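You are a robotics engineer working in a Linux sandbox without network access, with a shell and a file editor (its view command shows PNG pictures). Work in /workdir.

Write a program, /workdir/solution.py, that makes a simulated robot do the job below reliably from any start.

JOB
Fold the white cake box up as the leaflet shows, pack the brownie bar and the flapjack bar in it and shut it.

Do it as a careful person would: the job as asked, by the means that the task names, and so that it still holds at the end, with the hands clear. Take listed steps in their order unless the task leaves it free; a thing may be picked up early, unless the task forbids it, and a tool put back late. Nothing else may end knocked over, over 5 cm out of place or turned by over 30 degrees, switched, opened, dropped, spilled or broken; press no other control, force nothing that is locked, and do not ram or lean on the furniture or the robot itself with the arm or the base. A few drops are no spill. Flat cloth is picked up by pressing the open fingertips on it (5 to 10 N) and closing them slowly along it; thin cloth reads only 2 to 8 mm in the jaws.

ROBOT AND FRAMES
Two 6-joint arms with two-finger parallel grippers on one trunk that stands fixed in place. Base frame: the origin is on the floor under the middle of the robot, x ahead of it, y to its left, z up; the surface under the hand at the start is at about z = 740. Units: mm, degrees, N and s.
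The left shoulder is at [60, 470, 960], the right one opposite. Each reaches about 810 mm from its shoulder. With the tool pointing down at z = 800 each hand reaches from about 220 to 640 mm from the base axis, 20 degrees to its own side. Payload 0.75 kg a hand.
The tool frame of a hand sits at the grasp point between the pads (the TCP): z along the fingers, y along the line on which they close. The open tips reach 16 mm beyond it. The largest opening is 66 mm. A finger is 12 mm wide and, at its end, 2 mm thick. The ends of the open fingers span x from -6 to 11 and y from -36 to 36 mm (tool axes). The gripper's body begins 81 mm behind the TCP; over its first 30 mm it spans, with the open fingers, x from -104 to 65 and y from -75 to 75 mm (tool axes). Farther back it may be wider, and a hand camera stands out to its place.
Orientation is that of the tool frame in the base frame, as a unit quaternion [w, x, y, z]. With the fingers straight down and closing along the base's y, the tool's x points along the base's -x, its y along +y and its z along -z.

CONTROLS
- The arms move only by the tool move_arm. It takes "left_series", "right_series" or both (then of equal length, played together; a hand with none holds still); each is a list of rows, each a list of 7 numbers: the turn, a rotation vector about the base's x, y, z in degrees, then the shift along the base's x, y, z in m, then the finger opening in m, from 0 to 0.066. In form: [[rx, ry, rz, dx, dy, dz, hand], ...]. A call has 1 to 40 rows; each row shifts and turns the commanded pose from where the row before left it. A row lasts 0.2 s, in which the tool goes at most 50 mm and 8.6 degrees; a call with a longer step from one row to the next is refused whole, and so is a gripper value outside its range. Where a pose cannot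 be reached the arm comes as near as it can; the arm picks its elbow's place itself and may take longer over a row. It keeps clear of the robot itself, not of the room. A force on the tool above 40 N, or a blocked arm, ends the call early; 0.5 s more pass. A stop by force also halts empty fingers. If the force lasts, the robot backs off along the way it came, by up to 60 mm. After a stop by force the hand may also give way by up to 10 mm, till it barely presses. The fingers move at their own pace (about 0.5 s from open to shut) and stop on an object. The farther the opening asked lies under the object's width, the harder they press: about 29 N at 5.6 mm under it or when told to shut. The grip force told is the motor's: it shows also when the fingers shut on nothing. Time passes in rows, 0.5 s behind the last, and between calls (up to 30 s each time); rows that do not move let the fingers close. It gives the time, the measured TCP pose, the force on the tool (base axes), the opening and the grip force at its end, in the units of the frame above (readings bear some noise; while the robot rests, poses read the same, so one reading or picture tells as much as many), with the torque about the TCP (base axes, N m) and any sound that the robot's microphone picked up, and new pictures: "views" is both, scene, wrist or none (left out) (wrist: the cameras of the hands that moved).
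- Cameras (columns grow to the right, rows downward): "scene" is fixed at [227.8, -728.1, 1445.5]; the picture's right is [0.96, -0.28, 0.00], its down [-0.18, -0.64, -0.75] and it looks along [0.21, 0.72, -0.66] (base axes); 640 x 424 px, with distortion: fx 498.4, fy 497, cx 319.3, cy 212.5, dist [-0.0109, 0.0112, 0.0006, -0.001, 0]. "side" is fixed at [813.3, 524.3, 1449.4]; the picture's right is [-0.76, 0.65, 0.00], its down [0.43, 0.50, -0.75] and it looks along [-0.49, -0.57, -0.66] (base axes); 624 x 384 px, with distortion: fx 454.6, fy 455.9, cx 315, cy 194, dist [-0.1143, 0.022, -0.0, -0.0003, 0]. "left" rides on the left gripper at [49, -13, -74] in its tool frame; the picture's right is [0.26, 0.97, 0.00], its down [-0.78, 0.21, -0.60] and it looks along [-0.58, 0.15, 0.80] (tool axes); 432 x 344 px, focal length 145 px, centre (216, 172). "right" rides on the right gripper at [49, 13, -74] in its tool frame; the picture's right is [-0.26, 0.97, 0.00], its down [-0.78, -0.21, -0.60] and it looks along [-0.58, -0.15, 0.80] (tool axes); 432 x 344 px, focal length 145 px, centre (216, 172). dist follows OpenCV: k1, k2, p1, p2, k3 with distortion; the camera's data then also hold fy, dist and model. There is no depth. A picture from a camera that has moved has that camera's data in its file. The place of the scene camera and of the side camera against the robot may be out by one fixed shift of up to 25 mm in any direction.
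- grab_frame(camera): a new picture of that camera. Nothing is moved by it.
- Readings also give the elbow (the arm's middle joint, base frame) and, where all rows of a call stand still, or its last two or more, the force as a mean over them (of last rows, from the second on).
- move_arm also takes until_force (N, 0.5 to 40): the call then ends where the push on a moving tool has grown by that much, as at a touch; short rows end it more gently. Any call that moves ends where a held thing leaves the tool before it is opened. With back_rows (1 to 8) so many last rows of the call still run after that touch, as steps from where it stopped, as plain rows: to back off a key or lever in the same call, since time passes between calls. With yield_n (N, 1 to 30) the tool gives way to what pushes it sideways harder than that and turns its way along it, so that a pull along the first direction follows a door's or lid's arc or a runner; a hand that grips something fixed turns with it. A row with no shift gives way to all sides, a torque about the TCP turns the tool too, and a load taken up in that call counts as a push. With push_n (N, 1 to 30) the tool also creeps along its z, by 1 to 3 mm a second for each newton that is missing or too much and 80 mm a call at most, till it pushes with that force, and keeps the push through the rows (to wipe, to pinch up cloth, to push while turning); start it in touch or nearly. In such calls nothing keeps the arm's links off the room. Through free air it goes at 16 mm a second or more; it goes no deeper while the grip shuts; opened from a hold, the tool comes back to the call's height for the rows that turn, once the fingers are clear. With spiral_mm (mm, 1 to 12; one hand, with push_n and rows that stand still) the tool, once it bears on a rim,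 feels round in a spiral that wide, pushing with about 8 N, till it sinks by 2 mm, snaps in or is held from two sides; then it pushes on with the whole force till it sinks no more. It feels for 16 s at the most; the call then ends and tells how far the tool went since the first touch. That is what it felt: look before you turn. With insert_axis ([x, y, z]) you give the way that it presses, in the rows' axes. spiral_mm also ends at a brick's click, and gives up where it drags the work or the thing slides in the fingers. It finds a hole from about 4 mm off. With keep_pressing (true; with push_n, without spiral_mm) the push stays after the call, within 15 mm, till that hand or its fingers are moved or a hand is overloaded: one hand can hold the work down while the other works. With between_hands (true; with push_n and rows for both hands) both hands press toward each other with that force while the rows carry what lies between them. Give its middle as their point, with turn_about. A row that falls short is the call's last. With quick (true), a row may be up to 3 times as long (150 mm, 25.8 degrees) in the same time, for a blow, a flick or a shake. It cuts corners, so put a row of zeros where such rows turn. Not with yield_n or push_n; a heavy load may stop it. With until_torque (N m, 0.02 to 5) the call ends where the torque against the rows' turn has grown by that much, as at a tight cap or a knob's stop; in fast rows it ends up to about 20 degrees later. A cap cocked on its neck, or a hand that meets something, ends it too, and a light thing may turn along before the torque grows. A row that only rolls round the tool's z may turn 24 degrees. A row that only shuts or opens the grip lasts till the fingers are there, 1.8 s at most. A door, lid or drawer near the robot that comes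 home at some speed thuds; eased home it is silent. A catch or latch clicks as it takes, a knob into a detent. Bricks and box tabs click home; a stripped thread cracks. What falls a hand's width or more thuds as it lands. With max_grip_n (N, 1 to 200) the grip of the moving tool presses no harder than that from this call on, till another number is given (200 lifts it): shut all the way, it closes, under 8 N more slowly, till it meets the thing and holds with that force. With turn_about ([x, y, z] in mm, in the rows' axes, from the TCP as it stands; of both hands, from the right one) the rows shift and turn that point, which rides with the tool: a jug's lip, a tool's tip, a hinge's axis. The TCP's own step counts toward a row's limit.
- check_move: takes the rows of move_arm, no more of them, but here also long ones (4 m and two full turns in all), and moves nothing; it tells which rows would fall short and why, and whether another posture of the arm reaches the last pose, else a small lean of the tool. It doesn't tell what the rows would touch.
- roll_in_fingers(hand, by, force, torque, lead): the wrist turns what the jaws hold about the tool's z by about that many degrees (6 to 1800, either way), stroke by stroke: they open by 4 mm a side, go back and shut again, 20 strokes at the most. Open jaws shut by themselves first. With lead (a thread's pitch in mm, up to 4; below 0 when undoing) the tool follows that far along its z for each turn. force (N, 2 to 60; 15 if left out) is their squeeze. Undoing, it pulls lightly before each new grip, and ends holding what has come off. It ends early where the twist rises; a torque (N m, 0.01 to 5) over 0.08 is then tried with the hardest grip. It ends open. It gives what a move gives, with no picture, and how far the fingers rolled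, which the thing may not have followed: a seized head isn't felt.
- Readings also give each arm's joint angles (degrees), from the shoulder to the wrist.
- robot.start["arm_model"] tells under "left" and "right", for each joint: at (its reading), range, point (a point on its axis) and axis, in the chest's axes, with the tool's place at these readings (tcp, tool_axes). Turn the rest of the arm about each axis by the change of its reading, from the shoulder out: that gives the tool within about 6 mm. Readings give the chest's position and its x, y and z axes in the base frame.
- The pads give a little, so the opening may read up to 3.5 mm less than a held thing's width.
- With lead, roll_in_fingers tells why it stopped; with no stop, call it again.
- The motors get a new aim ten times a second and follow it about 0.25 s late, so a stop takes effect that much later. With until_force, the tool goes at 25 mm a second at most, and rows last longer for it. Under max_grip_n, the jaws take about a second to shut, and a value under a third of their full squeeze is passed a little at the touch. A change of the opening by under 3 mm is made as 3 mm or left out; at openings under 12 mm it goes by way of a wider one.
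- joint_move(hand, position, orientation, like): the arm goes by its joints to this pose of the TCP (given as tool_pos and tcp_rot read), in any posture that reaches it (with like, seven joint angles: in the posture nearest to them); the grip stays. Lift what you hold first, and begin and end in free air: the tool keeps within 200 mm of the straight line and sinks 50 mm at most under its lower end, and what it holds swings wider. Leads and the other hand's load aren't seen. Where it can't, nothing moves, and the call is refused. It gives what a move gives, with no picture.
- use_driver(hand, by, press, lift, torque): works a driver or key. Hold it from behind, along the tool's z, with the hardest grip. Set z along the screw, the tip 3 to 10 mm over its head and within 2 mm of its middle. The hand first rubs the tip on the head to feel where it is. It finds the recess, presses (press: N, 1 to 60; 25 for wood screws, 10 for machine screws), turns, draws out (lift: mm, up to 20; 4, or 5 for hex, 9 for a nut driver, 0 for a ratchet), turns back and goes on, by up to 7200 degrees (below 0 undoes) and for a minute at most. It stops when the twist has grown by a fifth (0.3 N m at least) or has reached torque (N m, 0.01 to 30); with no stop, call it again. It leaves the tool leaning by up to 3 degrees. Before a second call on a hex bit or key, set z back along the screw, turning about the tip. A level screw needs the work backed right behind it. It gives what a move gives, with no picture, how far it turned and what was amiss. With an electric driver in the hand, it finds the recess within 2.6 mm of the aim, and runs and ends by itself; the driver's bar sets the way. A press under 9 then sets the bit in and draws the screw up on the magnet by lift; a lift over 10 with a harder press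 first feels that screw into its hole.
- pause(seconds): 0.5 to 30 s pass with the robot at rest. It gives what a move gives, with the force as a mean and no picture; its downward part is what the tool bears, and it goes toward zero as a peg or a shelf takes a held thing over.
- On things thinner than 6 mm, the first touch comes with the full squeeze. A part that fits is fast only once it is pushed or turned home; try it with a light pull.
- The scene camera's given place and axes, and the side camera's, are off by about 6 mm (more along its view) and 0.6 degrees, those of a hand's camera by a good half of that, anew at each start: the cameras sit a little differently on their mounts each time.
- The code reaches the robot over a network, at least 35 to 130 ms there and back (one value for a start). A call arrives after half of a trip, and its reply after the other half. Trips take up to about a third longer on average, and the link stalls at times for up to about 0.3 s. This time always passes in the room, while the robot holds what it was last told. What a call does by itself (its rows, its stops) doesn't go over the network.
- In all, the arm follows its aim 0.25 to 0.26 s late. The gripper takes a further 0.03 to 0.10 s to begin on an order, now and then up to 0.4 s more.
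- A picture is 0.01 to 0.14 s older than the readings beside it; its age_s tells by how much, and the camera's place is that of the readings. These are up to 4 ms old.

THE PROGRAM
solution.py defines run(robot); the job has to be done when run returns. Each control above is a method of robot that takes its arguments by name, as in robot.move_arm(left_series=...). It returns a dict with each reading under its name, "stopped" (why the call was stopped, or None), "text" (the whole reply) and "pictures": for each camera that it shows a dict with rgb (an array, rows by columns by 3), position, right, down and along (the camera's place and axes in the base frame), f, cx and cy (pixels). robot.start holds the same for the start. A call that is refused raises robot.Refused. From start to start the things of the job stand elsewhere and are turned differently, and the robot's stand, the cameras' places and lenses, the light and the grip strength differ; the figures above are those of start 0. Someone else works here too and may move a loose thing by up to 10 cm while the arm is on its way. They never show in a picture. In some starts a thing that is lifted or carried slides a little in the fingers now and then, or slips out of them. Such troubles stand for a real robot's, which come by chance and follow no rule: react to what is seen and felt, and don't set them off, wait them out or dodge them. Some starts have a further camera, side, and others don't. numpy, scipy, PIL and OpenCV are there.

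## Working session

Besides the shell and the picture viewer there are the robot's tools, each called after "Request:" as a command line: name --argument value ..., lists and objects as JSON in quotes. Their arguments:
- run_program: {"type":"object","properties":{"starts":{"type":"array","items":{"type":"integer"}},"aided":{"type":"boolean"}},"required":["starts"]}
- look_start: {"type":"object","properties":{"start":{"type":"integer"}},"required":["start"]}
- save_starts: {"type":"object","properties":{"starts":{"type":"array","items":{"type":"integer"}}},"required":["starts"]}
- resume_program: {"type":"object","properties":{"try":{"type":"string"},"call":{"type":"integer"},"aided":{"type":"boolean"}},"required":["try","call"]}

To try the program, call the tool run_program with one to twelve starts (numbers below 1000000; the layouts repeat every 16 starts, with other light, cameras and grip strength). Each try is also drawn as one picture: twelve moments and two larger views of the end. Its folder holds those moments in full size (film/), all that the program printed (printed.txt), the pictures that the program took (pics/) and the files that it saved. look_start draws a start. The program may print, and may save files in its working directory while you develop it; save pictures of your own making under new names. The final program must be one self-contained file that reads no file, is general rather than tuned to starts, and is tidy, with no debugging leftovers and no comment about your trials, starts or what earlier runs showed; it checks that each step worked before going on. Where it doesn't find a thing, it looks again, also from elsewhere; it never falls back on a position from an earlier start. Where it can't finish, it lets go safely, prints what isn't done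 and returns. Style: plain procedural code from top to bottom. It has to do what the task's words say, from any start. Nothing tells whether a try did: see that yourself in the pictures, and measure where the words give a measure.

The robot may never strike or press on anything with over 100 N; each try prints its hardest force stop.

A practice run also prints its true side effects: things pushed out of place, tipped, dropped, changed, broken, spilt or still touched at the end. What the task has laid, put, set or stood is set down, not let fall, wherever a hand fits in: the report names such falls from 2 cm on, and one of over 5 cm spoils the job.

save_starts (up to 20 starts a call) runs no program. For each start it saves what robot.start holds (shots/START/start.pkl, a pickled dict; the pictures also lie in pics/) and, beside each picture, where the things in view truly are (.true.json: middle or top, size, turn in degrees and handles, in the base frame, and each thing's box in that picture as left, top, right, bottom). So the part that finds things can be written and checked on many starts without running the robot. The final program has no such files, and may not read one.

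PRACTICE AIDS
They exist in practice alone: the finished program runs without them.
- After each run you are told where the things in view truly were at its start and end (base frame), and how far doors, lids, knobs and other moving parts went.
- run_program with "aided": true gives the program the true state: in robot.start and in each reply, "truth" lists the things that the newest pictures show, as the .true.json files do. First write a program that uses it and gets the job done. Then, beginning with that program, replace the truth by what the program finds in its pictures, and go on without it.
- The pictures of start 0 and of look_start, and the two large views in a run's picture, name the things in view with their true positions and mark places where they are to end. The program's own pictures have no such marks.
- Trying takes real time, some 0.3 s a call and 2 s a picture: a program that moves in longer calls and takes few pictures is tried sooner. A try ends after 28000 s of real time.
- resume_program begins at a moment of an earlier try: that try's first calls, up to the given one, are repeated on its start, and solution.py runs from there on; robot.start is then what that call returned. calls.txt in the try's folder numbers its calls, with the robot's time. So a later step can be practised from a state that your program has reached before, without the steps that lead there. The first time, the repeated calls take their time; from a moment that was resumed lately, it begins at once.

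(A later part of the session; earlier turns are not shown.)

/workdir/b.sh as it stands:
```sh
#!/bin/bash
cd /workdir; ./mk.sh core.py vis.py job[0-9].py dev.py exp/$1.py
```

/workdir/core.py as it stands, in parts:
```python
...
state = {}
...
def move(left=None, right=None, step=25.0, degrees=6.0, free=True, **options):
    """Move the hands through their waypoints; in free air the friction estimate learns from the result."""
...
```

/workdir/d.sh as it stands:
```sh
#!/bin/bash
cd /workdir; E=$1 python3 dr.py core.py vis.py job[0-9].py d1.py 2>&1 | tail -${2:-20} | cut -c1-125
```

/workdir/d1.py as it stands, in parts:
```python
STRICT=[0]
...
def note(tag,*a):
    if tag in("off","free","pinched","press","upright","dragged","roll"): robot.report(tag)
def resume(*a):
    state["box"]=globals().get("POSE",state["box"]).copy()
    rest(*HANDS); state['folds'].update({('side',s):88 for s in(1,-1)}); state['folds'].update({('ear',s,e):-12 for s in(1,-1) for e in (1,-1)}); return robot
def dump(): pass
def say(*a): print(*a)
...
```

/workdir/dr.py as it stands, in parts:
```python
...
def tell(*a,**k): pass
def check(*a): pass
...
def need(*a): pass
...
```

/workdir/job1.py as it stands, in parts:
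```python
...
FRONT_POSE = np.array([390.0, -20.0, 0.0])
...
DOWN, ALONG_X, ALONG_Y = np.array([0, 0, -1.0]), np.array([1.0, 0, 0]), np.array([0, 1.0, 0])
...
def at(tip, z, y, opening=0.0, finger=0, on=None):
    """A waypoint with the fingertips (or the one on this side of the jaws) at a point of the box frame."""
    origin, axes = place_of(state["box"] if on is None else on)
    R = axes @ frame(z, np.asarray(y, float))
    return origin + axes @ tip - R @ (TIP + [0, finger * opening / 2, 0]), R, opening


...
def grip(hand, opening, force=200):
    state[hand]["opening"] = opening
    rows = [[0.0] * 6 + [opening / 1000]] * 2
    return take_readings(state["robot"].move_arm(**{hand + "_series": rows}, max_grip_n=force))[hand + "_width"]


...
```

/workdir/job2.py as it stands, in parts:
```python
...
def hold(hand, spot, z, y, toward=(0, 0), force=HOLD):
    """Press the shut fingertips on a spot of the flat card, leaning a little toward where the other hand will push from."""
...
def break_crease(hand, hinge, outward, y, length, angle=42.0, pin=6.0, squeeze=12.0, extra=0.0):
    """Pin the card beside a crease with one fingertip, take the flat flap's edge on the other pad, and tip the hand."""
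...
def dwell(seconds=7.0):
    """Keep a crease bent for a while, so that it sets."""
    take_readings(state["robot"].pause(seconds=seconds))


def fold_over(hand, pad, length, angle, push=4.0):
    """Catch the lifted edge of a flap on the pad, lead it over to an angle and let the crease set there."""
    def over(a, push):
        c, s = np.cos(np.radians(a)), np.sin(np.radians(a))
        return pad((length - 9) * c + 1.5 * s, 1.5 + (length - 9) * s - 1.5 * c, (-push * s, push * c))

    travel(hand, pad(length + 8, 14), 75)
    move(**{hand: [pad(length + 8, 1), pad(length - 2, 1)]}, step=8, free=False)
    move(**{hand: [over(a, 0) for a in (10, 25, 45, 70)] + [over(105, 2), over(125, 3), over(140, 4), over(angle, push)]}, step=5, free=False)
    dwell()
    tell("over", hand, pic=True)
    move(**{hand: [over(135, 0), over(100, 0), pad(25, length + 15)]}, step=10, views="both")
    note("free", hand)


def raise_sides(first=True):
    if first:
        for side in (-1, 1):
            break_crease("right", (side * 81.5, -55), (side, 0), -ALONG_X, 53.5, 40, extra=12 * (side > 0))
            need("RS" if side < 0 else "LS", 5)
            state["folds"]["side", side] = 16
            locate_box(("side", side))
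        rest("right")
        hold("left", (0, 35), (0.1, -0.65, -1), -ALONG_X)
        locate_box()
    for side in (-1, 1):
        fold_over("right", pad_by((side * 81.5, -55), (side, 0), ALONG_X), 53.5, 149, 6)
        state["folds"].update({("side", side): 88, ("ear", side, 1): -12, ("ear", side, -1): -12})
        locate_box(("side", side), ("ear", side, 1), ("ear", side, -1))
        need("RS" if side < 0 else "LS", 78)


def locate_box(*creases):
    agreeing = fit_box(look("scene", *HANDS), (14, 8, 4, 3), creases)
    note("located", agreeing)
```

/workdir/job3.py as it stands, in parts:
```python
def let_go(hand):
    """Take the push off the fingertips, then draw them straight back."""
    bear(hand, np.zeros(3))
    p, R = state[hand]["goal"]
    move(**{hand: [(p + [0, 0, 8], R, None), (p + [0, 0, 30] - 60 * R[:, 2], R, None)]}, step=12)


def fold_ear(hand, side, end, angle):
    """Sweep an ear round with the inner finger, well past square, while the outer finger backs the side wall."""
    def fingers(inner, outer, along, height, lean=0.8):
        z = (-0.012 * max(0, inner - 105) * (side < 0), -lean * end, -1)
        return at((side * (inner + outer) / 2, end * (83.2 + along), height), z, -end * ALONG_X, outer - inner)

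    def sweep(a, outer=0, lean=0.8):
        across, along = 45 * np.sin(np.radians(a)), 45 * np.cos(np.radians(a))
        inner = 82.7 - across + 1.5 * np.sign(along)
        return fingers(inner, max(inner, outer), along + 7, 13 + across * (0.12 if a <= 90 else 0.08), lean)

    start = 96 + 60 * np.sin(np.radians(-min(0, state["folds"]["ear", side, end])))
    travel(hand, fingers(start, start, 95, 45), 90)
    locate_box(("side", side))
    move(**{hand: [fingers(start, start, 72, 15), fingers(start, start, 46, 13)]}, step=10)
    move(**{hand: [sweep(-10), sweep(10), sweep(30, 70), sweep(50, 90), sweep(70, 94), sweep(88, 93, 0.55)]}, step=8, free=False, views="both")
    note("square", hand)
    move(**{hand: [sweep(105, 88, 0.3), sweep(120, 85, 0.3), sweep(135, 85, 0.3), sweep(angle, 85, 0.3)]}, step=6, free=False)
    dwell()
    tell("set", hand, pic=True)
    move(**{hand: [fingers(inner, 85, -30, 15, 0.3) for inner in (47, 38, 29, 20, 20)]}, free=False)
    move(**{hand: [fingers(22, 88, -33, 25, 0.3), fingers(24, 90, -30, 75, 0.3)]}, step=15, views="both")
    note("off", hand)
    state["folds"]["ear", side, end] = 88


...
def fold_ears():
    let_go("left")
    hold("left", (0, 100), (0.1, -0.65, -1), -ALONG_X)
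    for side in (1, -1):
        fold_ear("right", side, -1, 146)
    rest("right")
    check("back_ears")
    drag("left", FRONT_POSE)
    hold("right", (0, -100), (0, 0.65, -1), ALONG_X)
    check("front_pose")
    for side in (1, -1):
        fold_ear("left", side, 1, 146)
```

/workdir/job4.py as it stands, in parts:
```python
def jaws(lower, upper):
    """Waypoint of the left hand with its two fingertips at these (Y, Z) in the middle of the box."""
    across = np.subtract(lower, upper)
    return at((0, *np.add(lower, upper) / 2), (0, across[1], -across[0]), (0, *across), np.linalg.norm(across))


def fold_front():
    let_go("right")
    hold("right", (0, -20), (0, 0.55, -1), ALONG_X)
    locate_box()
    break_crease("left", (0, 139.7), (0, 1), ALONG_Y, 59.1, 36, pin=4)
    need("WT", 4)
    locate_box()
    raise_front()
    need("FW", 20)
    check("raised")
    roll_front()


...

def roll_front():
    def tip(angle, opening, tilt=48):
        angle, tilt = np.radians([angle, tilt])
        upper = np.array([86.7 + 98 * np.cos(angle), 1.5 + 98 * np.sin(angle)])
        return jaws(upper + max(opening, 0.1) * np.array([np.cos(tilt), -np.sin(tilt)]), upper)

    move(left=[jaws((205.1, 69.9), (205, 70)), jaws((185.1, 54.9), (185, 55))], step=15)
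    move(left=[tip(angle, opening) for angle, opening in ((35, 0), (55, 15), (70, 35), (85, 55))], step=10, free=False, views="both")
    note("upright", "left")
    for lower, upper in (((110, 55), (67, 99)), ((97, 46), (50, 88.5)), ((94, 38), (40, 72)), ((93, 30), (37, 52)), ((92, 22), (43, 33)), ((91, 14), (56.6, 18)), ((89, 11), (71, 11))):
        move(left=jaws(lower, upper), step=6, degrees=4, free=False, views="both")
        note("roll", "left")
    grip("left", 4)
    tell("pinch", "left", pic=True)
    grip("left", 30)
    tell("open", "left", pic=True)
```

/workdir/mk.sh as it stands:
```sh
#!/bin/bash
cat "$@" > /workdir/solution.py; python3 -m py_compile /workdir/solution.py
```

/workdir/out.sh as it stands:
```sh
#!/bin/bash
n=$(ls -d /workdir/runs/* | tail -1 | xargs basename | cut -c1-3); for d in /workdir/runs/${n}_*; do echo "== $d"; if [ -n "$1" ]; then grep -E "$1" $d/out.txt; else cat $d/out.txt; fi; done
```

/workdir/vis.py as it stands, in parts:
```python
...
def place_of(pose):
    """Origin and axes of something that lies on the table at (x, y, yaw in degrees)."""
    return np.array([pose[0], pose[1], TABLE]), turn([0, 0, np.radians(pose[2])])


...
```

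Request:
resume_program --try "043_start13" --call 280 --aided true

```text
start 13: the program ran to its end; ended at 580 s after 13 calls; force stops 0; side effects: cake box is still touched; cake box inner is still touched; picture: runs/044_start13/film.png
truly, at the start (base frame, mm): white cake box middle [364.0, -102.0, 742.0], turned 156.0 degrees; brownie bar middle [355.0, 180.0, 749.0], turned 138.0 degrees; white cake box inside top [363.0, -104.0, 743.0], turned 156.0 degrees; flapjack bar middle [493.0, 163.0, 749.0], turned 89.0 degrees; white cake box back wall middle [318.0, -206.0, 742.0], turned to -0.0 degrees (shut 90.0, open 0.0); white cake box right side middle [264.0, -59.0, 742.0], turned to 0.0 degrees (shut 90.0, open 0.0); white cake box right back ear middle [220.0, -162.0, 742.0], turned to 0.0 degrees (shut 90.0, open 0.0); white cake box left side middle [463.0, -146.0, 742.0], turned to -0.0 degrees (shut 90.0, open 0.0); white cake box front wall middle [409.0, 2.0, 742.0], turned to -0.0 degrees (shut 90.0, open 0.0); white cake box left back ear middle [418.0, -249.0, 742.0], turned to 0.0 degrees (shut 90.0, open 0.0); white cake box right front ear middle [310.0, 44.0, 742.0], turned to -0.0 degrees (shut 90.0, open 0.0); white cake box wall top middle [421.0, 29.0, 742.0], turned to 0.0 degrees (shut 90.0, open 0.0); white cake box lid middle [275.0, -305.0, 741.0], turned to 0.0 degrees (shut 90.0, open 0.0); white cake box left front ear middle [508.0, -42.0, 742.0], turned to 0.0 degrees (shut 90.0, open 0.0); white cake box right lid wing middle [184.0, -269.0, 742.0], turned to 0.0 degrees (shut 90.0, open 0.0); white cake box inner wall middle [433.0, 56.0, 742.0], turned to 0.0 degrees (shut 90.0, open 0.0)
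truly, at the end (base frame, mm): white cake box middle [388.0, -28.0, 741.0], turned 177.0 degrees; brownie bar middle [473.0, 296.0, 749.0], turned 81.0 degrees; white cake box inside top [388.0, -30.0, 743.0], turned 177.0 degrees; flapjack bar middle [328.0, 292.0, 749.0], turned 89.0 degrees; white cake box inner wall middle [392.0, 40.0, 778.0], turned to 109.0 degrees (shut 90.0, open 0.0); white cake box wall top middle [393.0, 57.0, 797.0], turned to 37.3 degrees (shut 90.0, open 0.0); white cake box front wall middle [393.0, 59.0, 768.0], turned to 88.8 degrees (shut 90.0, open 0.0); white cake box left front ear middle [447.0, 52.0, 770.0], turned to 89.5 degrees (shut 90.0, open 0.0); white cake box right front ear middle [339.0, 58.0, 770.0], turned to 89.5 degrees (shut 90.0, open 0.0); white cake box right back ear middle [330.0, -109.0, 770.0], turned to 88.4 degrees (shut 90.0, open 0.0); white cake box left back ear middle [438.0, -117.0, 770.0], turned to 85.2 degrees (shut 90.0, open 0.0); white cake box back wall middle [382.0, -141.0, 741.0], turned to 0.0 degrees (shut 90.0, open 0.0); white cake box left side middle [472.0, -33.0, 768.0], turned to 86.2 degrees (shut 90.0, open 0.0); white cake box right side middle [305.0, -24.0, 768.0], turned to 86.2 degrees (shut 90.0, open 0.0); white cake box lid middle [377.0, -249.0, 742.0], turned to -0.0 degrees (shut 90.0, open 0.0); white cake box left lid wing middle [474.0, -258.0, 742.0], turned to 0.1 degrees (shut 90.0, open 0.0)
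truly, parts that move: white cake box back wall turns from 90 (shut) to 0 (open) degrees: -0 at the start, -0 to -0 on the way, 0 at the end; white cake box right side turns from 90 (shut) to 0 (open) degrees: 0 at the start, 0 to 86.2 on the way, 86.2 at the end; white cake box right back ear turns from 90 (shut) to 0 (open) degrees: 0 at the start, 0 to 88.5 on the way, 88.4 at the end; white cake box left side turns from 90 (shut) to 0 (open) degrees: -0 at the start, -0 to 86.2 on the way, 86.2 at the end; white cake box front wall turns from 90 (shut) to 0 (open) degrees: -0 at the start, -0.1 to 91.7 on the way, 88.8 at the end; white cake box left back ear turns from 90 (shut) to 0 (open) degrees: 0 at the start, 0 to 85.3 on the way, 85.2 at the end; white cake box right front ear turns from 90 (shut) to 0 (open) degrees: -0 at the start, -0 to 104 on the way, 89.5 at the end; white cake box wall top turns from 90 (shut) to 0 (open) degrees: 0 at the start, 0 to 44 on the way, 37.3 at the end
```

```bash
cd /workdir; ./out.sh | grep -v located | cut -c1-200
```

```text
== /workdir/runs/044_start13
#282 upright L tip=[  0.7 114.8  79.7] miss=[0.7 1.1 1. ] F=[-9.  7.  3.] w=55 dbox [-2.1  1.2 -0.1] RS=84 LS=80 RFE=88 LFE=87 RBE=88 LBE=85 FW=80 WT=9 IW=4
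#283 roll L tip=[ 1.4 89.7 78.4] miss=[1.4 1.2 1.4] F=[-9.  9.  4.] w=62 dbox [-2.1  0.2 -0.1] RFE=91 LFE=92 FW=91 WT=15 IW=8
#284 roll L tip=[ 1.1 74.3 69.5] miss=[1.1 0.8 2.3] F=[-10.  10.   6.] w=62 dbox [-2.1  0.2 -0.1] RFE=103 LFE=97 FW=92 WT=30 IW=15
#285 roll L tip=[ 1.6 66.5 59.1] miss=[ 1.6 -0.5  4.1] F=[-11.  11.   5.] w=62 dbox [-2.1  0.2 -0.1] RFE=104 LFE=98 WT=44 IW=22
#286 roll L tip=[ 2.7 63.8 47.3] miss=[ 2.7 -1.2  6.3] F=[-5.  8.  5.] w=62 dbox [-2.1  0.2 -0.1] RFE=100 LFE=96 WT=37 IW=54
#287 roll L tip=[ 3.8 63.8 37.5] miss=[ 3.8 -3.7 10. ] F=[-10.  12.   8.] w=50 dbox [-2.1  0.2 -0.1] LS=82 RFE=95 LFE=93 WT=30 IW=81
#288 roll L tip=[ 4.1 68.2 33. ] miss=[ 4.1 -5.6 17. ] F=[-12.  16.  15.] w=37 dbox [-2.1  0.2 -0.1] LS=83 RFE=91 LFE=91 FW=90 WT=26 IW=102
#289 roll L tip=[ 3.8 72.  30.5] miss=[ 3.8 -8.  19.5] F=[-11.  12.  17.] w=30 dbox [-2.1  0.2 -0.1] LS=84 RFE=90 LFE=90 FW=89 WT=31 IW=109
#291 pinch L tip=[ 4.1 74.3 30.2] miss=[ 4.1 -5.7 19.2] F=[-6.  7. 19.] w=24 dbox [-2.1  0.2 -0.1] RS=85 LS=85 WT=36 IW=112
#293 open L tip=[ 3.8 76.3 30.5] miss=[ 3.8 -3.7 19.5] F=[-5.  6.  1.] w=31 dbox [-2.1  0.2 -0.1] RS=86 LS=86 WT=37 IW=109
```

```bash
cd /workdir; python3 - <<'E'
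s=open('job4.py').read()
s=s[:s.index('def jaws')]+'''def jaws(lower, upper, push=(0, 0)):
    """Waypoint of the left hand with its two fingertips at these (Y, Z) in the middle of the box."""
    across = np.subtract(lower, upper)
    pose = at((0, *np.add(lower, upper) / 2), (0, across[1], -across[0]), (0, *across), np.linalg.norm(across))
    return *pose, place_of(state["box"])[1] @ [0, *push]


'''+s[s.index('def fold_front'):s.index('def roll_front')]+'''def roll_front():
    def tip(angle, opening, tilt=48):
        angle, tilt = np.radians([angle, tilt])
        upper = np.array([88.2 + 74 * np.cos(angle), 1.5 + 74 * np.sin(angle)])
        return jaws(upper + max(opening, 0.1) * np.array([np.cos(tilt), -np.sin(tilt)]), upper)

    move(left=[jaws((205.1, 69.9), (205, 70)), jaws((175.1, 39.9), (175, 40))], step=15)
    move(left=[tip(angle, opening) for angle, opening in ((30, 0), (55, 10), (70, 25), (87, 32))], step=10, free=False, views="both")
    note("upright", "left")
    for lower, upper, push in (((103, 51), (80, 75), (-6, -2)), ((97, 47), (72, 70), (-6, -6)), ((95, 43), (66, 63), (-3, -9)), ((94, 37), (64, 54), (0, -11))):
        move(left=jaws(lower, upper, push), step=6, degrees=4, free=False, views="both")
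        note("top", "left")
    dwell()
    tell("set", "left", pic=True)
    move(left=[jaws((94, 44), (62, 70)), jaws((94, 46), (46, 82))], step=6, degrees=4, free=False, views="both")
    note("eased", "left")
    check("eased")
    for lower, upper in (((94, 38), (40, 70)), ((93, 30), (36, 52)), ((93, 22), (41, 32)), ((92, 14), (55, 16)), ((90, 10), (71, 10))):
        move(left=jaws(lower, upper), step=6, degrees=4, free=False, views="both")
        note("roll", "left")
    grip("left", 4)
    tell("pinch", "left", pic=True)
    grip("left", 30)
    tell("open", "left", pic=True)
'''
open('job4.py','w').write(s)
E
./b.sh e24
```

```text
(no output)
```

Request:
resume_program --try "043_start13" --call 280 --aided true

```text
start 13: the program ran to its end; ended at 591 s after 18 calls; force stops 0; side effects: cake box is still touched; cake box front is still touched; cake box roll is still touched; cake box inner is still touched; picture: runs/045_start13/film.png
truly, at the start (base frame, mm): white cake box middle [364.0, -102.0, 742.0], turned 156.0 degrees; brownie bar middle [355.0, 180.0, 749.0], turned 138.0 degrees; white cake box inside top [363.0, -104.0, 743.0], turned 156.0 degrees; flapjack bar middle [493.0, 163.0, 749.0], turned 89.0 degrees; white cake box back wall middle [318.0, -206.0, 742.0], turned to -0.0 degrees (shut 90.0, open 0.0); white cake box right side middle [264.0, -59.0, 742.0], turned to 0.0 degrees (shut 90.0, open 0.0); white cake box right back ear middle [220.0, -162.0, 742.0], turned to 0.0 degrees (shut 90.0, open 0.0); white cake box left side middle [463.0, -146.0, 742.0], turned to -0.0 degrees (shut 90.0, open 0.0); white cake box front wall middle [409.0, 2.0, 742.0], turned to -0.0 degrees (shut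 90.0, open 0.0); white cake box left back ear middle [418.0, -249.0, 742.0], turned to 0.0 degrees (shut 90.0, open 0.0); white cake box right front ear middle [310.0, 44.0, 742.0], turned to -0.0 degrees (shut 90.0, open 0.0); white cake box wall top middle [421.0, 29.0, 742.0], turned to 0.0 degrees (shut 90.0, open 0.0); white cake box lid middle [275.0, -305.0, 741.0], turned to 0.0 degrees (shut 90.0, open 0.0); white cake box left front ear middle [508.0, -42.0, 742.0], turned to 0.0 degrees (shut 90.0, open 0.0); white cake box right lid wing middle [184.0, -269.0, 742.0], turned to 0.0 degrees (shut 90.0, open 0.0); white cake box inner wall middle [433.0, 56.0, 742.0], turned to 0.0 degrees (shut 90.0, open 0.0)
truly, at the end (base frame, mm): white cake box middle [388.0, -29.0, 741.0], turned 177.0 degrees; brownie bar middle [473.0, 296.0, 749.0], turned 81.0 degrees; white cake box inside top [388.0, -30.0, 743.0], turned 177.0 degrees; flapjack bar middle [328.0, 292.0, 749.0], turned 89.0 degrees; white cake box front wall middle [393.0, 64.0, 768.0], turned to 77.0 degrees (shut 90.0, open 0.0); white cake box wall top middle [393.0, 70.0, 797.0], turned to 6.7 degrees (shut 90.0, open 0.0); white cake box inner wall middle [392.0, 47.0, 812.0], turned to 68.2 degrees (shut 90.0, open 0.0); white cake box left front ear middle [448.0, 53.0, 771.0], turned to 87.4 degrees (shut 90.0, open 0.0); white cake box right front ear middle [337.0, 58.0, 771.0], turned to 87.4 degrees (shut 90.0, open 0.0); white cake box right back ear middle [329.0, -110.0, 771.0], turned to 88.4 degrees (shut 90.0, open 0.0); white cake box left back ear middle [440.0, -117.0, 771.0], turned to 85.2 degrees (shut 90.0, open 0.0); white cake box back wall middle [383.0, -142.0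, 742.0], turned to 0.0 degrees (shut 90.0, open 0.0); white cake box left side middle [473.0, -33.0, 768.0], turned to 83.3 degrees (shut 90.0, open 0.0); white cake box right side middle [304.0, -25.0, 768.0], turned to 83.5 degrees (shut 90.0, open 0.0); white cake box lid middle [378.0, -250.0, 742.0], turned to -0.0 degrees (shut 90.0, open 0.0); white cake box left lid wing middle [475.0, -258.0, 742.0], turned to 0.1 degrees (shut 90.0, open 0.0)
truly, parts that move: white cake box back wall turns from 90 (shut) to 0 (open) degrees: -0 at the start, -0 to -0 on the way, 0 at the end; white cake box right side turns from 90 (shut) to 0 (open) degrees: 0 at the start, 0 to 83.9 on the way, 83.5 at the end; white cake box right back ear turns from 90 (shut) to 0 (open) degrees: 0 at the start, 0 to 88.4 on the way, 88.4 at the end; white cake box left side turns from 90 (shut) to 0 (open) degrees: -0 at the start, -0 to 83.5 on the way, 83.3 at the end; white cake box front wall turns from 90 (shut) to 0 (open) degrees: -0 at the start, -0 to 92.1 on the way, 77 at the end; white cake box left back ear turns from 90 (shut) to 0 (open) degrees: 0 at the start, 0 to 85.2 on the way, 85.2 at the end; white cake box right front ear turns from 90 (shut) to 0 (open) degrees: -0 at the start, -0 to 107.8 on the way, 87.4 at the end; white cake box wall top turns from 90 (shut) to 0 (open) degrees: 0 at the start, 0 to 44.7 on the way, 6.7 at the end
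```

```bash
cd /workdir; ./out.sh | grep -v located | cut -c1-200
```

```text
== /workdir/runs/045_start13
#282 upright L tip=[  0.8 104.1  64.4] miss=[0.8 1.3 0.9] F=[-9.  8.  4.] w=32 dbox [-2.1  1.2 -0.1] RS=84 LS=80 RFE=89 LFE=88 RBE=88 LBE=85 FW=84 WT=8 IW=3
#283 top L tip=[-0.1 89.2 65.5] miss=[-0.1 -2.3  2.5] F=[-8. 11.  5.] w=32 dbox [-2.1  0.2 -0.1] RFE=98 LFE=94 FW=91 WT=15 IW=7
#284 top L tip=[-0.3 81.6 60.9] miss=[-0.3 -2.9  2.4] F=[-7.  9.  9.] w=35 dbox [-2.1  0.2 -0.1] RFE=108 LFE=101 FW=92 WT=31 IW=13
#285 top L tip=[-0.3 78.5 56.4] miss=[-0.3 -2.   3.4] F=[-7.  8. 11.] w=36 dbox [-2.1  0.2 -0.1] RFE=104 LFE=99 WT=45 IW=20
#286 top L tip=[-0.3 78.4 49.9] miss=[-0.3 -0.6  4.4] F=[-8.  9. 14.] w=36 dbox [-2.1  0.2 -0.1] RFE=100 LFE=96 WT=37 IW=57
#288 set L tip=[-0.4 79.9 43.2] miss=[-0.4  0.9 -2.3] F=[-0.  2. 10.] w=35 dbox [-2.1  0.2 -0.1] LS=84 RFE=94 LFE=94 FW=91 WT=41 IW=76
#289 eased L tip=[ 1.6 71.9 63.3] miss=[ 1.6  1.9 -0.7] F=[-1.  5. -8.] w=58 dbox [-2.1  0.2 -0.1] RFE=88 LFE=88 FW=80 WT=7 IW=63
CHECKPOINT eased 289
#290 roll L tip=[ 1.5 68.8 55.2] miss=[1.5 1.8 1.2] F=[-10.  11.   4.] w=63 dbox [-2.1  0.2 -0.1] FW=78 WT=15 IW=41
#291 roll L tip=[ 0.9 65.7 42. ] miss=[0.9 1.2 1. ] F=[-11.  12.   4.] w=63 dbox [-2.1  0.2 -0.1] FW=76
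#292 roll L tip=[ 0.9 68.2 27.6] miss=[0.9 1.2 0.6] F=[-9. 12.  2.] w=53 dbox [-2.1  0.2 -0.1] FW=74 WT=16
#293 roll L tip=[ 0.7 71.8 21.7] miss=[ 0.7 -1.7  6.7] F=[-14.  16.  10.] w=39 dbox [-2.1 -0.8 -0.1] FW=79 WT=19 IW=51
#294 roll L tip=[ 1.  76.5 19.7] miss=[ 1.  -4.   9.7] F=[-14.  16.  11.] w=37 dbox [-2.1 -0.8 -0.1] FW=77 WT=7 IW=68
#296 pinch L tip=[ 1.  76.5 19.7] miss=[ 1.  -4.   9.7] F=[-13.  15.  11.] w=37 dbox [-2.1 -0.8 -0.1] 
#298 open L tip=[ 1.  76.6 19.7] miss=[ 1.  -3.9  9.7] F=[-4.  3.  1.] w=37 dbox [-2.1 -0.8 -0.1] 
```

```bash
cd /workdir; python3 - <<'E'
s=open('job2.py').read()
s=s.replace('53.5, 149, 6)','53.5, 158, 7)').replace('("side", side): 88, ("ear", side, 1): -12, ("ear", side, -1): -12','("side", side): 92, ("ear", side, 1): -30, ("ear", side, -1): -30')
s=s.replace('over(140, 4), over(angle, push)]}, step=5, free=False)\n','over(140, 4), over(angle - 8, push)]}, step=5, free=False)\n    dwell(2)\n    move(**{hand: over(angle, push)}, step=2, free=False)\n')
open('job2.py','w').write(s)
s=open('job3.py').read()
s=s.replace('''[fingers(inner, 85, -30, 15, 0.3) for inner in (47, 38, 29, 20, 20)]}, free=False)''','''[fingers(inner, 85, -30, 15, 0.3) for inner in (47, 38, 29, 20)] + [fingers(17, 82, -30, 15, 0.3)] * 2}, free=False)''')
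s=s.replace('-1, 146)','-1, 149)').replace(' 1, 146)',' 1, 149)').replace('hold("right", (0, -100), (0, 0.65, -1), ALONG_X)','hold("right", (0, -25), (0, 0.65, -1), ALONG_X)')
open('job3.py','w').write(s)
s=open('job4.py').read()
s=s.replace('''    let_go("right")
    hold("right", (0, -20), (0, 0.55, -1), ALONG_X)
''','')
open('job4.py','w').write(s)
E
cat > exp/e23.py <<'E'
def run(robot):
    robot=resume(robot,'039_start13/cp_lifted.pkl'); STRICT[0]=2
    try:
        state['folds'].update({('side',1):16,('side',-1):19})
        raise_sides(False); check('sides'); fold_ears(); locate_box(); check('ears')
    except Failed as e: say('FAILED',e)
    finally: dump()
E
./d.sh e23; ./b.sh e23
```

```text
free                         t=30 hands 159 plate 6 leaf 117 table 83 extra 999 q3>71 |q4|<8 q5>34 |q6|<153 F 25 [-18. -16.  
free                         t=55 hands 335 plate 63 leaf 5 table 83 extra 999 q3>57 |q4|<5 q5>48 |q6|<146 F 45 [ 36.  24. -1
press                        t=64 hands 102 plate 110 leaf 122 table 36 extra 999 q3>88 |q4|<48 q5>24 |q6|<117 F 27 [-15.  14
off                          t=87 hands 118 plate 171 leaf 13 table 33 extra 999 q3>69 |q4|<61 q5>39 |q6|<125 F 30 [-23. -17.
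off                          t=110 hands 114 plate 19 leaf 101 table 30 extra 999 q3>90 |q4|<93 q5>25 |q6|<117 F 24 [-9. -7. 
dragged                      t=118 hands 146 plate 95 leaf 122 table 36 extra 999 q3>89 |q4|<65 q5>23 |q6|<122 F 30 [ 18. -22
press                        t=131 hands 297 plate 111 leaf 113 table 38 extra 999 q3>94 |q4|<64 q5>23 |q6|<106 F 26 [-15. -1
off                          t=156 hands 44 plate 171 leaf 13 table 33 extra 999 q3>62 |q4|<60 q5>39 |q6|<127 F 44 [-31.  31.
off                          t=179 hands 44 plate 19 leaf 101 table 30 extra 999 q3>64 |q4|<98 q5>24 |q6|<135 F 29 [-18.  20.
```

Request:
resume_program --try "039_start13" --call 167 --aided true

```text
start 13: the program ran to its end; ended at 526 s after 88 calls; force stops 0; side effects: cake box is still touched; picture: runs/046_start13/film.png
truly, at the start (base frame, mm): white cake box middle [364.0, -102.0, 742.0], turned 156.0 degrees; brownie bar middle [355.0, 180.0, 749.0], turned 138.0 degrees; white cake box inside top [363.0, -104.0, 743.0], turned 156.0 degrees; flapjack bar middle [493.0, 163.0, 749.0], turned 89.0 degrees; white cake box back wall middle [318.0, -206.0, 742.0], turned to -0.0 degrees (shut 90.0, open 0.0); white cake box right side middle [264.0, -59.0, 742.0], turned to 0.0 degrees (shut 90.0, open 0.0); white cake box right back ear middle [220.0, -162.0, 742.0], turned to 0.0 degrees (shut 90.0, open 0.0); white cake box left side middle [463.0, -146.0, 742.0], turned to -0.0 degrees (shut 90.0, open 0.0); white cake box front wall middle [409.0, 2.0, 742.0], turned to -0.0 degrees (shut 90.0, open 0.0); white cake box left back ear middle [418.0, -249.0, 742.0], turned to 0.0 degrees (shut 90.0, open 0.0); white cake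 box right front ear middle [310.0, 44.0, 742.0], turned to -0.0 degrees (shut 90.0, open 0.0); white cake box wall top middle [421.0, 29.0, 742.0], turned to 0.0 degrees (shut 90.0, open 0.0); white cake box lid middle [275.0, -305.0, 741.0], turned to 0.0 degrees (shut 90.0, open 0.0); white cake box left front ear middle [508.0, -42.0, 742.0], turned to 0.0 degrees (shut 90.0, open 0.0); white cake box right lid wing middle [184.0, -269.0, 742.0], turned to 0.0 degrees (shut 90.0, open 0.0); white cake box inner wall middle [433.0, 56.0, 742.0], turned to 0.0 degrees (shut 90.0, open 0.0)
truly, at the end (base frame, mm): white cake box middle [387.0, -30.0, 741.0], turned 177.0 degrees; brownie bar middle [473.0, 296.0, 749.0], turned 81.0 degrees; white cake box inside top [387.0, -31.0, 743.0], turned 177.0 degrees; flapjack bar middle [328.0, 292.0, 749.0], turned 89.0 degrees; white cake box right front ear middle [339.0, 57.0, 768.0], turned to 87.8 degrees (shut 90.0, open 0.0); white cake box right back ear middle [331.0, -112.0, 768.0], turned to 86.4 degrees (shut 90.0, open 0.0); white cake box left back ear middle [437.0, -117.0, 769.0], turned to 87.0 degrees (shut 90.0, open 0.0); white cake box back wall middle [382.0, -143.0, 741.0], turned to 0.0 degrees (shut 90.0, open 0.0); white cake box right side middle [306.0, -26.0, 768.0], turned to 90.2 degrees (shut 90.0, open 0.0); white cake box left side middle [470.0, -33.0, 768.0], turned to 87.8 degrees (shut 90.0, open 0.0); white cake box front wall middle [392.0, 84.0, 742.0], turned to 0.0 degrees (shut 90.0, open 0.0); white cake box left front ear middle [444.0, 53.0, 769.0], turned to 87.4 degrees (shut 90.0, open 0.0); white cake box wall top middle [394.0, 114.0, 742.0], turned to 0.2 degrees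 (shut 90.0, open 0.0); white cake box inner wall middle [395.0, 143.0, 742.0], turned to -0.0 degrees (shut 90.0, open 0.0); white cake box lid middle [377.0, -251.0, 742.0], turned to -0.0 degrees (shut 90.0, open 0.0); white cake box left lid wing middle [475.0, -258.0, 742.0], turned to 0.1 degrees (shut 90.0, open 0.0)
truly, parts that move: white cake box back wall turns from 90 (shut) to 0 (open) degrees: -0 at the start, -0.2 to -0 on the way, 0 at the end; white cake box right side turns from 90 (shut) to 0 (open) degrees: 0 at the start, 0 to 157 on the way, 90.2 at the end; white cake box right back ear turns from 90 (shut) to 0 (open) degrees: 0 at the start, -65.8 to 149.9 on the way, 86.4 at the end; white cake box left side turns from 90 (shut) to 0 (open) degrees: -0 at the start, -0 to 151.7 on the way, 87.8 at the end; white cake box front wall turns from 90 (shut) to 0 (open) degrees: -0 at the start, -0 to 0.1 on the way, 0 at the end; white cake box left back ear turns from 90 (shut) to 0 (open) degrees: 0 at the start, -47 to 149.2 on the way, 87 at the end; white cake box right front ear turns from 90 (shut) to 0 (open) degrees: -0 at the start, -65.8 to 148.9 on the way, 87.8 at the end; white cake box wall top turns from 90 (shut) to 0 (open) degrees: 0 at the start, 0 to 0.2 on the way, 0.2 at the end
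```

```bash
cd /workdir; ./out.sh | grep -v -E "touch|press" | cut -c1-170
```

```text
== /workdir/runs/046_start13
#174 over R tip=[ -9.9 -54.6  21.3] miss=[-2.   0.4 -1.1] F=[-8. -5.  8.] w=66 dbox [-1.5  2.9  0.1] RS=157 LS=16 RFE=-66 RBE=-66
#175 free R tip=[-73.3 -54.7  73. ] miss=[0.3 0.3 1.6] F=[ 8. 11. -6.] w=66 dbox [-1.5  2.9  0.1] RS=93 RFE=-35 RBE=-35
#178 located [176  11  83] [ 391.7 -100.9   -3.5] RS=92 LS=16 RFE=-34 RBE=-35 | true dbox [-0.7  0.9 -0.5] 
#185 over R tip=[ 10.1 -54.5  25.2] miss=[2.1 0.5 2.8] F=[ 6.  1. 12.] w=66 dbox [-2.7  1.9 -0.5] LS=152 LFE=-47 LBE=-47
#186 free R tip=[ 72.4 -57.1  72.2] miss=[-1.2 -2.1  0.8] F=[-16. -12.  -0.] w=66 dbox [-2.7  1.9 -0.5] LS=89 LFE=-21 LBE=-21
#189 located [226   3  80] [ 390.2 -100.8   -4.3] RS=92 LS=89 RFE=-34 LFE=-30 RBE=-35 LBE=-27 | true dbox [-1.2  1.8  0.3] 
CHECKPOINT sides 189
#199 located [241  14  45] [ 390.2 -100.5   -4.3] RS=92 LS=90 RFE=-34 LFE=-30 RBE=-35 LBE=-27 | true dbox [-1.2  1.5  0.3] 
#201 square R tip=[ 67.4 -92.5  16.1] miss=[ 1.3 -0.7 -2.3] F=[-1. -2. -6.] w=55 dbox [-1.2  1.5  0.3] LS=88 LBE=86
#204 set R tip=[ 70.5 -50.4  16.6] miss=[-1.   1.2  1.8] F=[-6. -6.  3.] w=27 dbox [-2.2  2.5 -0.7] LBE=149
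#206 off R tip=[ 55.  -53.3  73.7] miss=[-2.  -0.1 -1.3] F=[-3. -1. -8.] w=65 dbox [-2.2  2.5 -0.7] LS=90 LBE=88
#210 located [204  14  13] [388.9 -99.8  -4.6] RS=93 LS=90 RFE=-34 LFE=-30 RBE=-35 LBE=88 | true dbox [-0.9  1.8 -0.4] 
#212 square R tip=[-67.5 -92.4  16.4] miss=[-1.4 -0.6 -2. ] F=[-1. -3. -6.] w=55 dbox [-0.9  2.8 -0.4] RS=84 RBE=85
#215 set R tip=[-69.5 -45.9  20. ] miss=[2.1 5.7 5.1] F=[-3. -5.  4.] w=27 dbox [-0.9  2.8 -0.4] RS=88 RBE=150
#217 off R tip=[-60.1 -50.9  75.9] miss=[-3.1  2.3  0.9] F=[ 1.  1. -7.] w=65 dbox [-0.9  2.8 -0.4] RBE=89
CHECKPOINT back_ears 218
#219 dragged L tip=[ -9.3 177.6   5.8] miss=[-5.4 -0.8  0.3] F=[ 7. -8.  7.] w=0 
#225 located [251 104 143] [387.6 -28.3  -3.1] RS=93 LS=90 RFE=-34 LFE=-30 RBE=88 LBE=88 | true dbox [-0.6  1.3  0.1] 
CHECKPOINT front_pose 230
#234 located [213  38   3] [388.4 -27.7  -3.2] RS=93 LS=90 RFE=-34 LFE=-30 RBE=88 LBE=88 | true dbox [-1.4  1.7  0.2] RBE=87
#236 square L tip=[64.3 92.9 18.5] miss=[-1.8  1.2  0.1] F=[-14.   9.   3.] w=55 dbox [-1.4  1.7  0.2] LS=91 LFE=86
#239 set L tip=[69.7 51.7 14.2] miss=[-1.9  0.1 -0.7] F=[-7.  7.  4.] w=27 dbox [-2.4  0.7  0.2] LS=89 LFE=148
#241 off L tip=[55.7 54.  75.9] miss=[-1.3  0.8  0.9] F=[-2. -1. -8.] w=65 dbox [-2.4  0.7  0.2] LS=88 LFE=88 LBE=87
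#245 located [204  25   1] [387.3 -28.4  -3.1] RS=88 LS=90 RFE=-34 LFE=88 RBE=88 LBE=88 | true dbox [-1.3  1.4  0.1] 
#247 square L tip=[-65.3  90.5  19.9] miss=[ 0.8 -1.3  1.5] F=[-6.  8.  5.] w=55 dbox [-0.3 -0.6  1.1] RS=85 RFE=86
#250 set L tip=[-70.2  50.6  16.9] miss=[ 1.3 -1.   2.1] F=[-4.  6.  3.] w=27 dbox [-0.3 -1.6  0.1] RS=90 RFE=149
#252 off L tip=[-56.6  52.8  75.5] miss=[ 0.4 -0.4  0.5] F=[-0.  0. -8.] w=65 dbox [-0.3 -1.6  0.1] RFE=88
#255 located [175  29   3] [388.6 -31.1  -2.6] RS=88 LS=90 RFE=88 LFE=88 RBE=88 LBE=88 | true dbox [-1.6  1.1 -0.4] 
CHECKPOINT ears 255
```

```bash
cd /workdir; python3 - <<'E'
s=open('job4.py').read()
s=s.replace('''break_crease("left", (0, 139.7), (0, 1), ALONG_Y, 59.1, 36, pin=4)
    need("WT", 4)''','''break_crease("left", (0, 146.3), (0, 1), ALONG_Y, 52.5, 36, pin=4.5)''')
s=s[:s.index('def roll_front')]+'''def roll_front():
    def tip(angle, opening, tilt=48):
        angle, tilt = np.radians([angle, tilt])
        upper = np.array([86.7 + 94 * np.cos(angle), 1.5 + 94 * np.sin(angle)])
        return jaws(upper + max(opening, 0.1) * np.array([np.cos(tilt), -np.sin(tilt)]), upper)

    move(left=[jaws((205.1, 69.9), (205, 70)), jaws((185.1, 54.9), (185, 55))], step=15)
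    move(left=[tip(angle, opening) for angle, opening in ((35, 0), (55, 15), (70, 35), (85, 55))], step=10, free=False, views="both")
    note("upright", "left")
    for lower, upper in (((110, 55), (68, 95)), ((98, 46), (52, 85)), ((95, 38), (42, 70)), ((94, 30), (38, 52)), ((93, 22), (43, 32)), ((92, 14), (56, 17)), ((90, 11), (71, 11))):
        move(left=jaws(lower, upper), step=6, degrees=4, free=False, views="both")
        note("roll", "left")
    grip("left", 4)
    tell("pinch", "left", pic=True)
    grip("left", 30)
    tell("open", "left", pic=True)
'''
open('job4.py','w').write(s)
E
cat > exp/e24.py <<'E'
POSE=FRONT_POSE
def run(robot):
    robot=resume(robot,'046_start13/cp_ears.pkl'); STRICT[0]=2
    try:
        fold_front()
    except Failed as e: say('FAILED',e)
    finally: dump()
E
./b.sh e24
```

```text
(no output)
```

Request:
resume_program --try "046_start13" --call 255 --aided true

```text
start 13: the program ran to its end; ended at 580 s after 35 calls; force stops 0; side effects: cake box front is still touched; cake box inner is still touched; picture: runs/047_start13/film.png
truly, at the start (base frame, mm): white cake box middle [364.0, -102.0, 742.0], turned 156.0 degrees; brownie bar middle [355.0, 180.0, 749.0], turned 138.0 degrees; white cake box inside top [363.0, -104.0, 743.0], turned 156.0 degrees; flapjack bar middle [493.0, 163.0, 749.0], turned 89.0 degrees; white cake box back wall middle [318.0, -206.0, 742.0], turned to -0.0 degrees (shut 90.0, open 0.0); white cake box right side middle [264.0, -59.0, 742.0], turned to 0.0 degrees (shut 90.0, open 0.0); white cake box right back ear middle [220.0, -162.0, 742.0], turned to 0.0 degrees (shut 90.0, open 0.0); white cake box left side middle [463.0, -146.0, 742.0], turned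 to -0.0 degrees (shut 90.0, open 0.0); white cake box front wall middle [409.0, 2.0, 742.0], turned to -0.0 degrees (shut 90.0, open 0.0); white cake box left back ear middle [418.0, -249.0, 742.0], turned to 0.0 degrees (shut 90.0, open 0.0); white cake box right front ear middle [310.0, 44.0, 742.0], turned to -0.0 degrees (shut 90.0, open 0.0); white cake box wall top middle [421.0, 29.0, 742.0], turned to 0.0 degrees (shut 90.0, open 0.0); white cake box lid middle [275.0, -305.0, 741.0], turned to 0.0 degrees (shut 90.0, open 0.0); white cake box left front ear middle [508.0, -42.0, 742.0], turned to 0.0 degrees (shut 90.0, open 0.0); white cake box right lid wing middle [184.0, -269.0, 742.0], turned to 0.0 degrees (shut 90.0, open 0.0); white cake box inner wall middle [433.0, 56.0, 742.0], turned to 0.0 degrees (shut 90.0, open 0.0)
truly, at the end (base frame, mm): white cake box middle [388.0, -28.0, 741.0], turned 177.0 degrees; brownie bar middle [473.0, 296.0, 749.0], turned 81.0 degrees; white cake box inside top [387.0, -30.0, 743.0], turned 177.0 degrees; flapjack bar middle [328.0, 292.0, 749.0], turned 89.0 degrees; white cake box inner wall middle [391.0, 38.0, 774.0], turned to 56.3 degrees (shut 90.0, open 0.0); white cake box wall top middle [392.0, 56.0, 795.0], turned to 89.6 degrees (shut 90.0, open 0.0); white cake box front wall middle [392.0, 59.0, 768.0], turned to 88.1 degrees (shut 90.0, open 0.0); white cake box left front ear middle [444.0, 52.0, 768.0], turned to 89.5 degrees (shut 90.0, open 0.0); white cake box right front ear middle [340.0, 58.0, 768.0], turned to 89.5 degrees (shut 90.0, open 0.0); white cake box left back ear middle [436.0, -116.0, 768.0], turned to 86.9 degrees (shut 90.0, open 0.0); white cake box right back ear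 middle [331.0, -111.0, 768.0], turned to 86.4 degrees (shut 90.0, open 0.0); white cake box back wall middle [382.0, -142.0, 742.0], turned to 0.0 degrees (shut 90.0, open 0.0); white cake box left side middle [469.0, -32.0, 768.0], turned to 90.0 degrees (shut 90.0, open 0.0); white cake box right side middle [306.0, -24.0, 768.0], turned to 90.3 degrees (shut 90.0, open 0.0); white cake box lid middle [377.0, -249.0, 741.0], turned to -0.0 degrees (shut 90.0, open 0.0); white cake box left lid wing middle [474.0, -258.0, 742.0], turned to 0.1 degrees (shut 90.0, open 0.0)
truly, parts that move: white cake box back wall turns from 90 (shut) to 0 (open) degrees: -0 at the start, -0.2 to 1.8 on the way, 0 at the end; white cake box right side turns from 90 (shut) to 0 (open) degrees: 0 at the start, 0 to 157 on the way, 90.3 at the end; white cake box right back ear turns from 90 (shut) to 0 (open) degrees: 0 at the start, -65.8 to 149.9 on the way, 86.4 at the end; white cake box left side turns from 90 (shut) to 0 (open) degrees: -0 at the start, -0 to 151.7 on the way, 90 at the end; white cake box front wall turns from 90 (shut) to 0 (open) degrees: -0 at the start, -0.1 to 90.5 on the way, 88.1 at the end; white cake box left back ear turns from 90 (shut) to 0 (open) degrees: 0 at the start, -47 to 149.2 on the way, 86.9 at the end; white cake box right front ear turns from 90 (shut) to 0 (open) degrees: -0 at the start, -65.8 to 148.9 on the way, 89.5 at the end; white cake box wall top turns from 90 (shut) to 0 (open) degrees: 0 at the start, 0 to 97.7 on the way, 89.6 at the end
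```

```bash
cd /workdir; ./out.sh | grep -v -E "located" | cut -c1-190
```

```text
== /workdir/runs/047_start13
#264 pinned L tip=[  0.1 170.6   1.2] miss=[ 0.1 -1.2  0.5] F=[ 9. -7. 25.] w=60 
#265 edge L tip=[ -0.3 170.2   1. ] miss=[-0.3 -0.   0.2] F=[ 1. -3. 21.] w=55 
#266 tipped L tip=[ -0.5 164.5  17.9] miss=[-0.5 -0.7  0.4] F=[-7. 12. 22.] w=53 dbox [-1.6  1.1 -0.4] RFE=90 LFE=93 WT=9 IW=30
#268 off L tip=[  0.7 171.2  69.1] miss=[ 0.7 -2.4  0.2] F=[ 13. -15.  -3.] w=66 dbox [-1.6  1.1 -0.4] LS=89 RFE=88 LFE=88 WT=0 IW=8
#273 under L tip=[ -1.1 171.3  27.1] miss=[-1.1  3.  -3.3] F=[ 1.  2. -8.] w=52 dbox [-1.3  1.3 -0.4] FW=3 WT=1 IW=11
#274 up L tip=[ -2.1 142.   72.2] miss=[-2.1  4.7 -4. ] F=[-1.  4. -8.] w=52 dbox [-1.3  1.3 -0.4] FW=25 WT=9 IW=21
#275 up L tip=[  0.6  64.5 104.6] miss=[ 0.6  3.8 -1.5] F=[-9. 10.  4.] w=52 dbox [-1.3  1.3 -0.4] RFE=89 LFE=89 FW=86 WT=6 IW=17
#277 free L tip=[ -1.9 194.9 105.8] miss=[-1.9  1.6 -2.6] F=[10. -6. -7.] w=52 dbox [-1.3  1.3 -0.4] RFE=88 LFE=88 FW=46 WT=1 IW=11
CHECKPOINT raised 277
#279 upright L tip=[  1.1 114.3  73.8] miss=[ 1.1  1.  -0.9] F=[-8.  7.  5.] w=55 dbox [-1.3  1.3 -0.4] RFE=89 LFE=89 FW=81 WT=3 IW=12
#280 roll L tip=[ 1.7 91.8 73.7] miss=[ 1.7  2.8 -1.3] F=[-9.  8.  4.] w=58 dbox [-1.3  1.3 -0.4] RFE=90 LFE=90 FW=90 WT=8 IW=19
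#281 roll L tip=[ 1.9 78.6 65. ] miss=[ 1.9  3.6 -0.5] F=[-10.  13.   5.] w=60 dbox [-1.3  1.3 -0.4] WT=24 IW=28
#282 roll L tip=[ 2.1 71.1 55.9] miss=[2.1 2.6 1.9] F=[-10.  11.   4.] w=60 dbox [-1.3  1.3 -0.4] WT=45
#283 roll L tip=[ 1.6 68.1 44.2] miss=[1.6 2.1 3.2] F=[-10.  12.   5.] w=61 dbox [-1.3  1.3 -0.4] WT=66
#284 roll L tip=[ 1.5 68.5 30.4] miss=[1.5 0.5 3.4] F=[-9. 11.  5.] w=51 dbox [-1.3  1.3 -0.4] WT=91
  STOP 285 stopped in row 4 (left hand): the held thing left the tool; the commanded pose is now the 
#285 roll L tip=[ 0.8 72.1 22.1] miss=[0. 0. 0.] F=[-1.  1.  1.] w=36 dbox [-1.3  2.3 -0.4] WT=98 IW=42
#286 roll L tip=[ 1.3 76.5 27.4] miss=[ 1.3 -4.  16.4] F=[-10.  11.   3.] w=20 dbox [-1.3  0.3 -0.4] tilt 2 FW=89 WT=97 IW=63 BW=2
#288 pinch L tip=[ 1.5 76.7 27.5] miss=[ 1.5 -3.8 16.5] F=[-9.  9.  3.] w=19 dbox [-1.3  0.3 -0.4] tilt 2 WT=95 IW=65
#290 open L tip=[ 1.6 76.6 27.4] miss=[ 1.6 -3.9 16.4] F=[ 4. -5.  1.] w=28 dbox [-0.3  3.3 -0.4] WT=90 IW=56 BW=0
```

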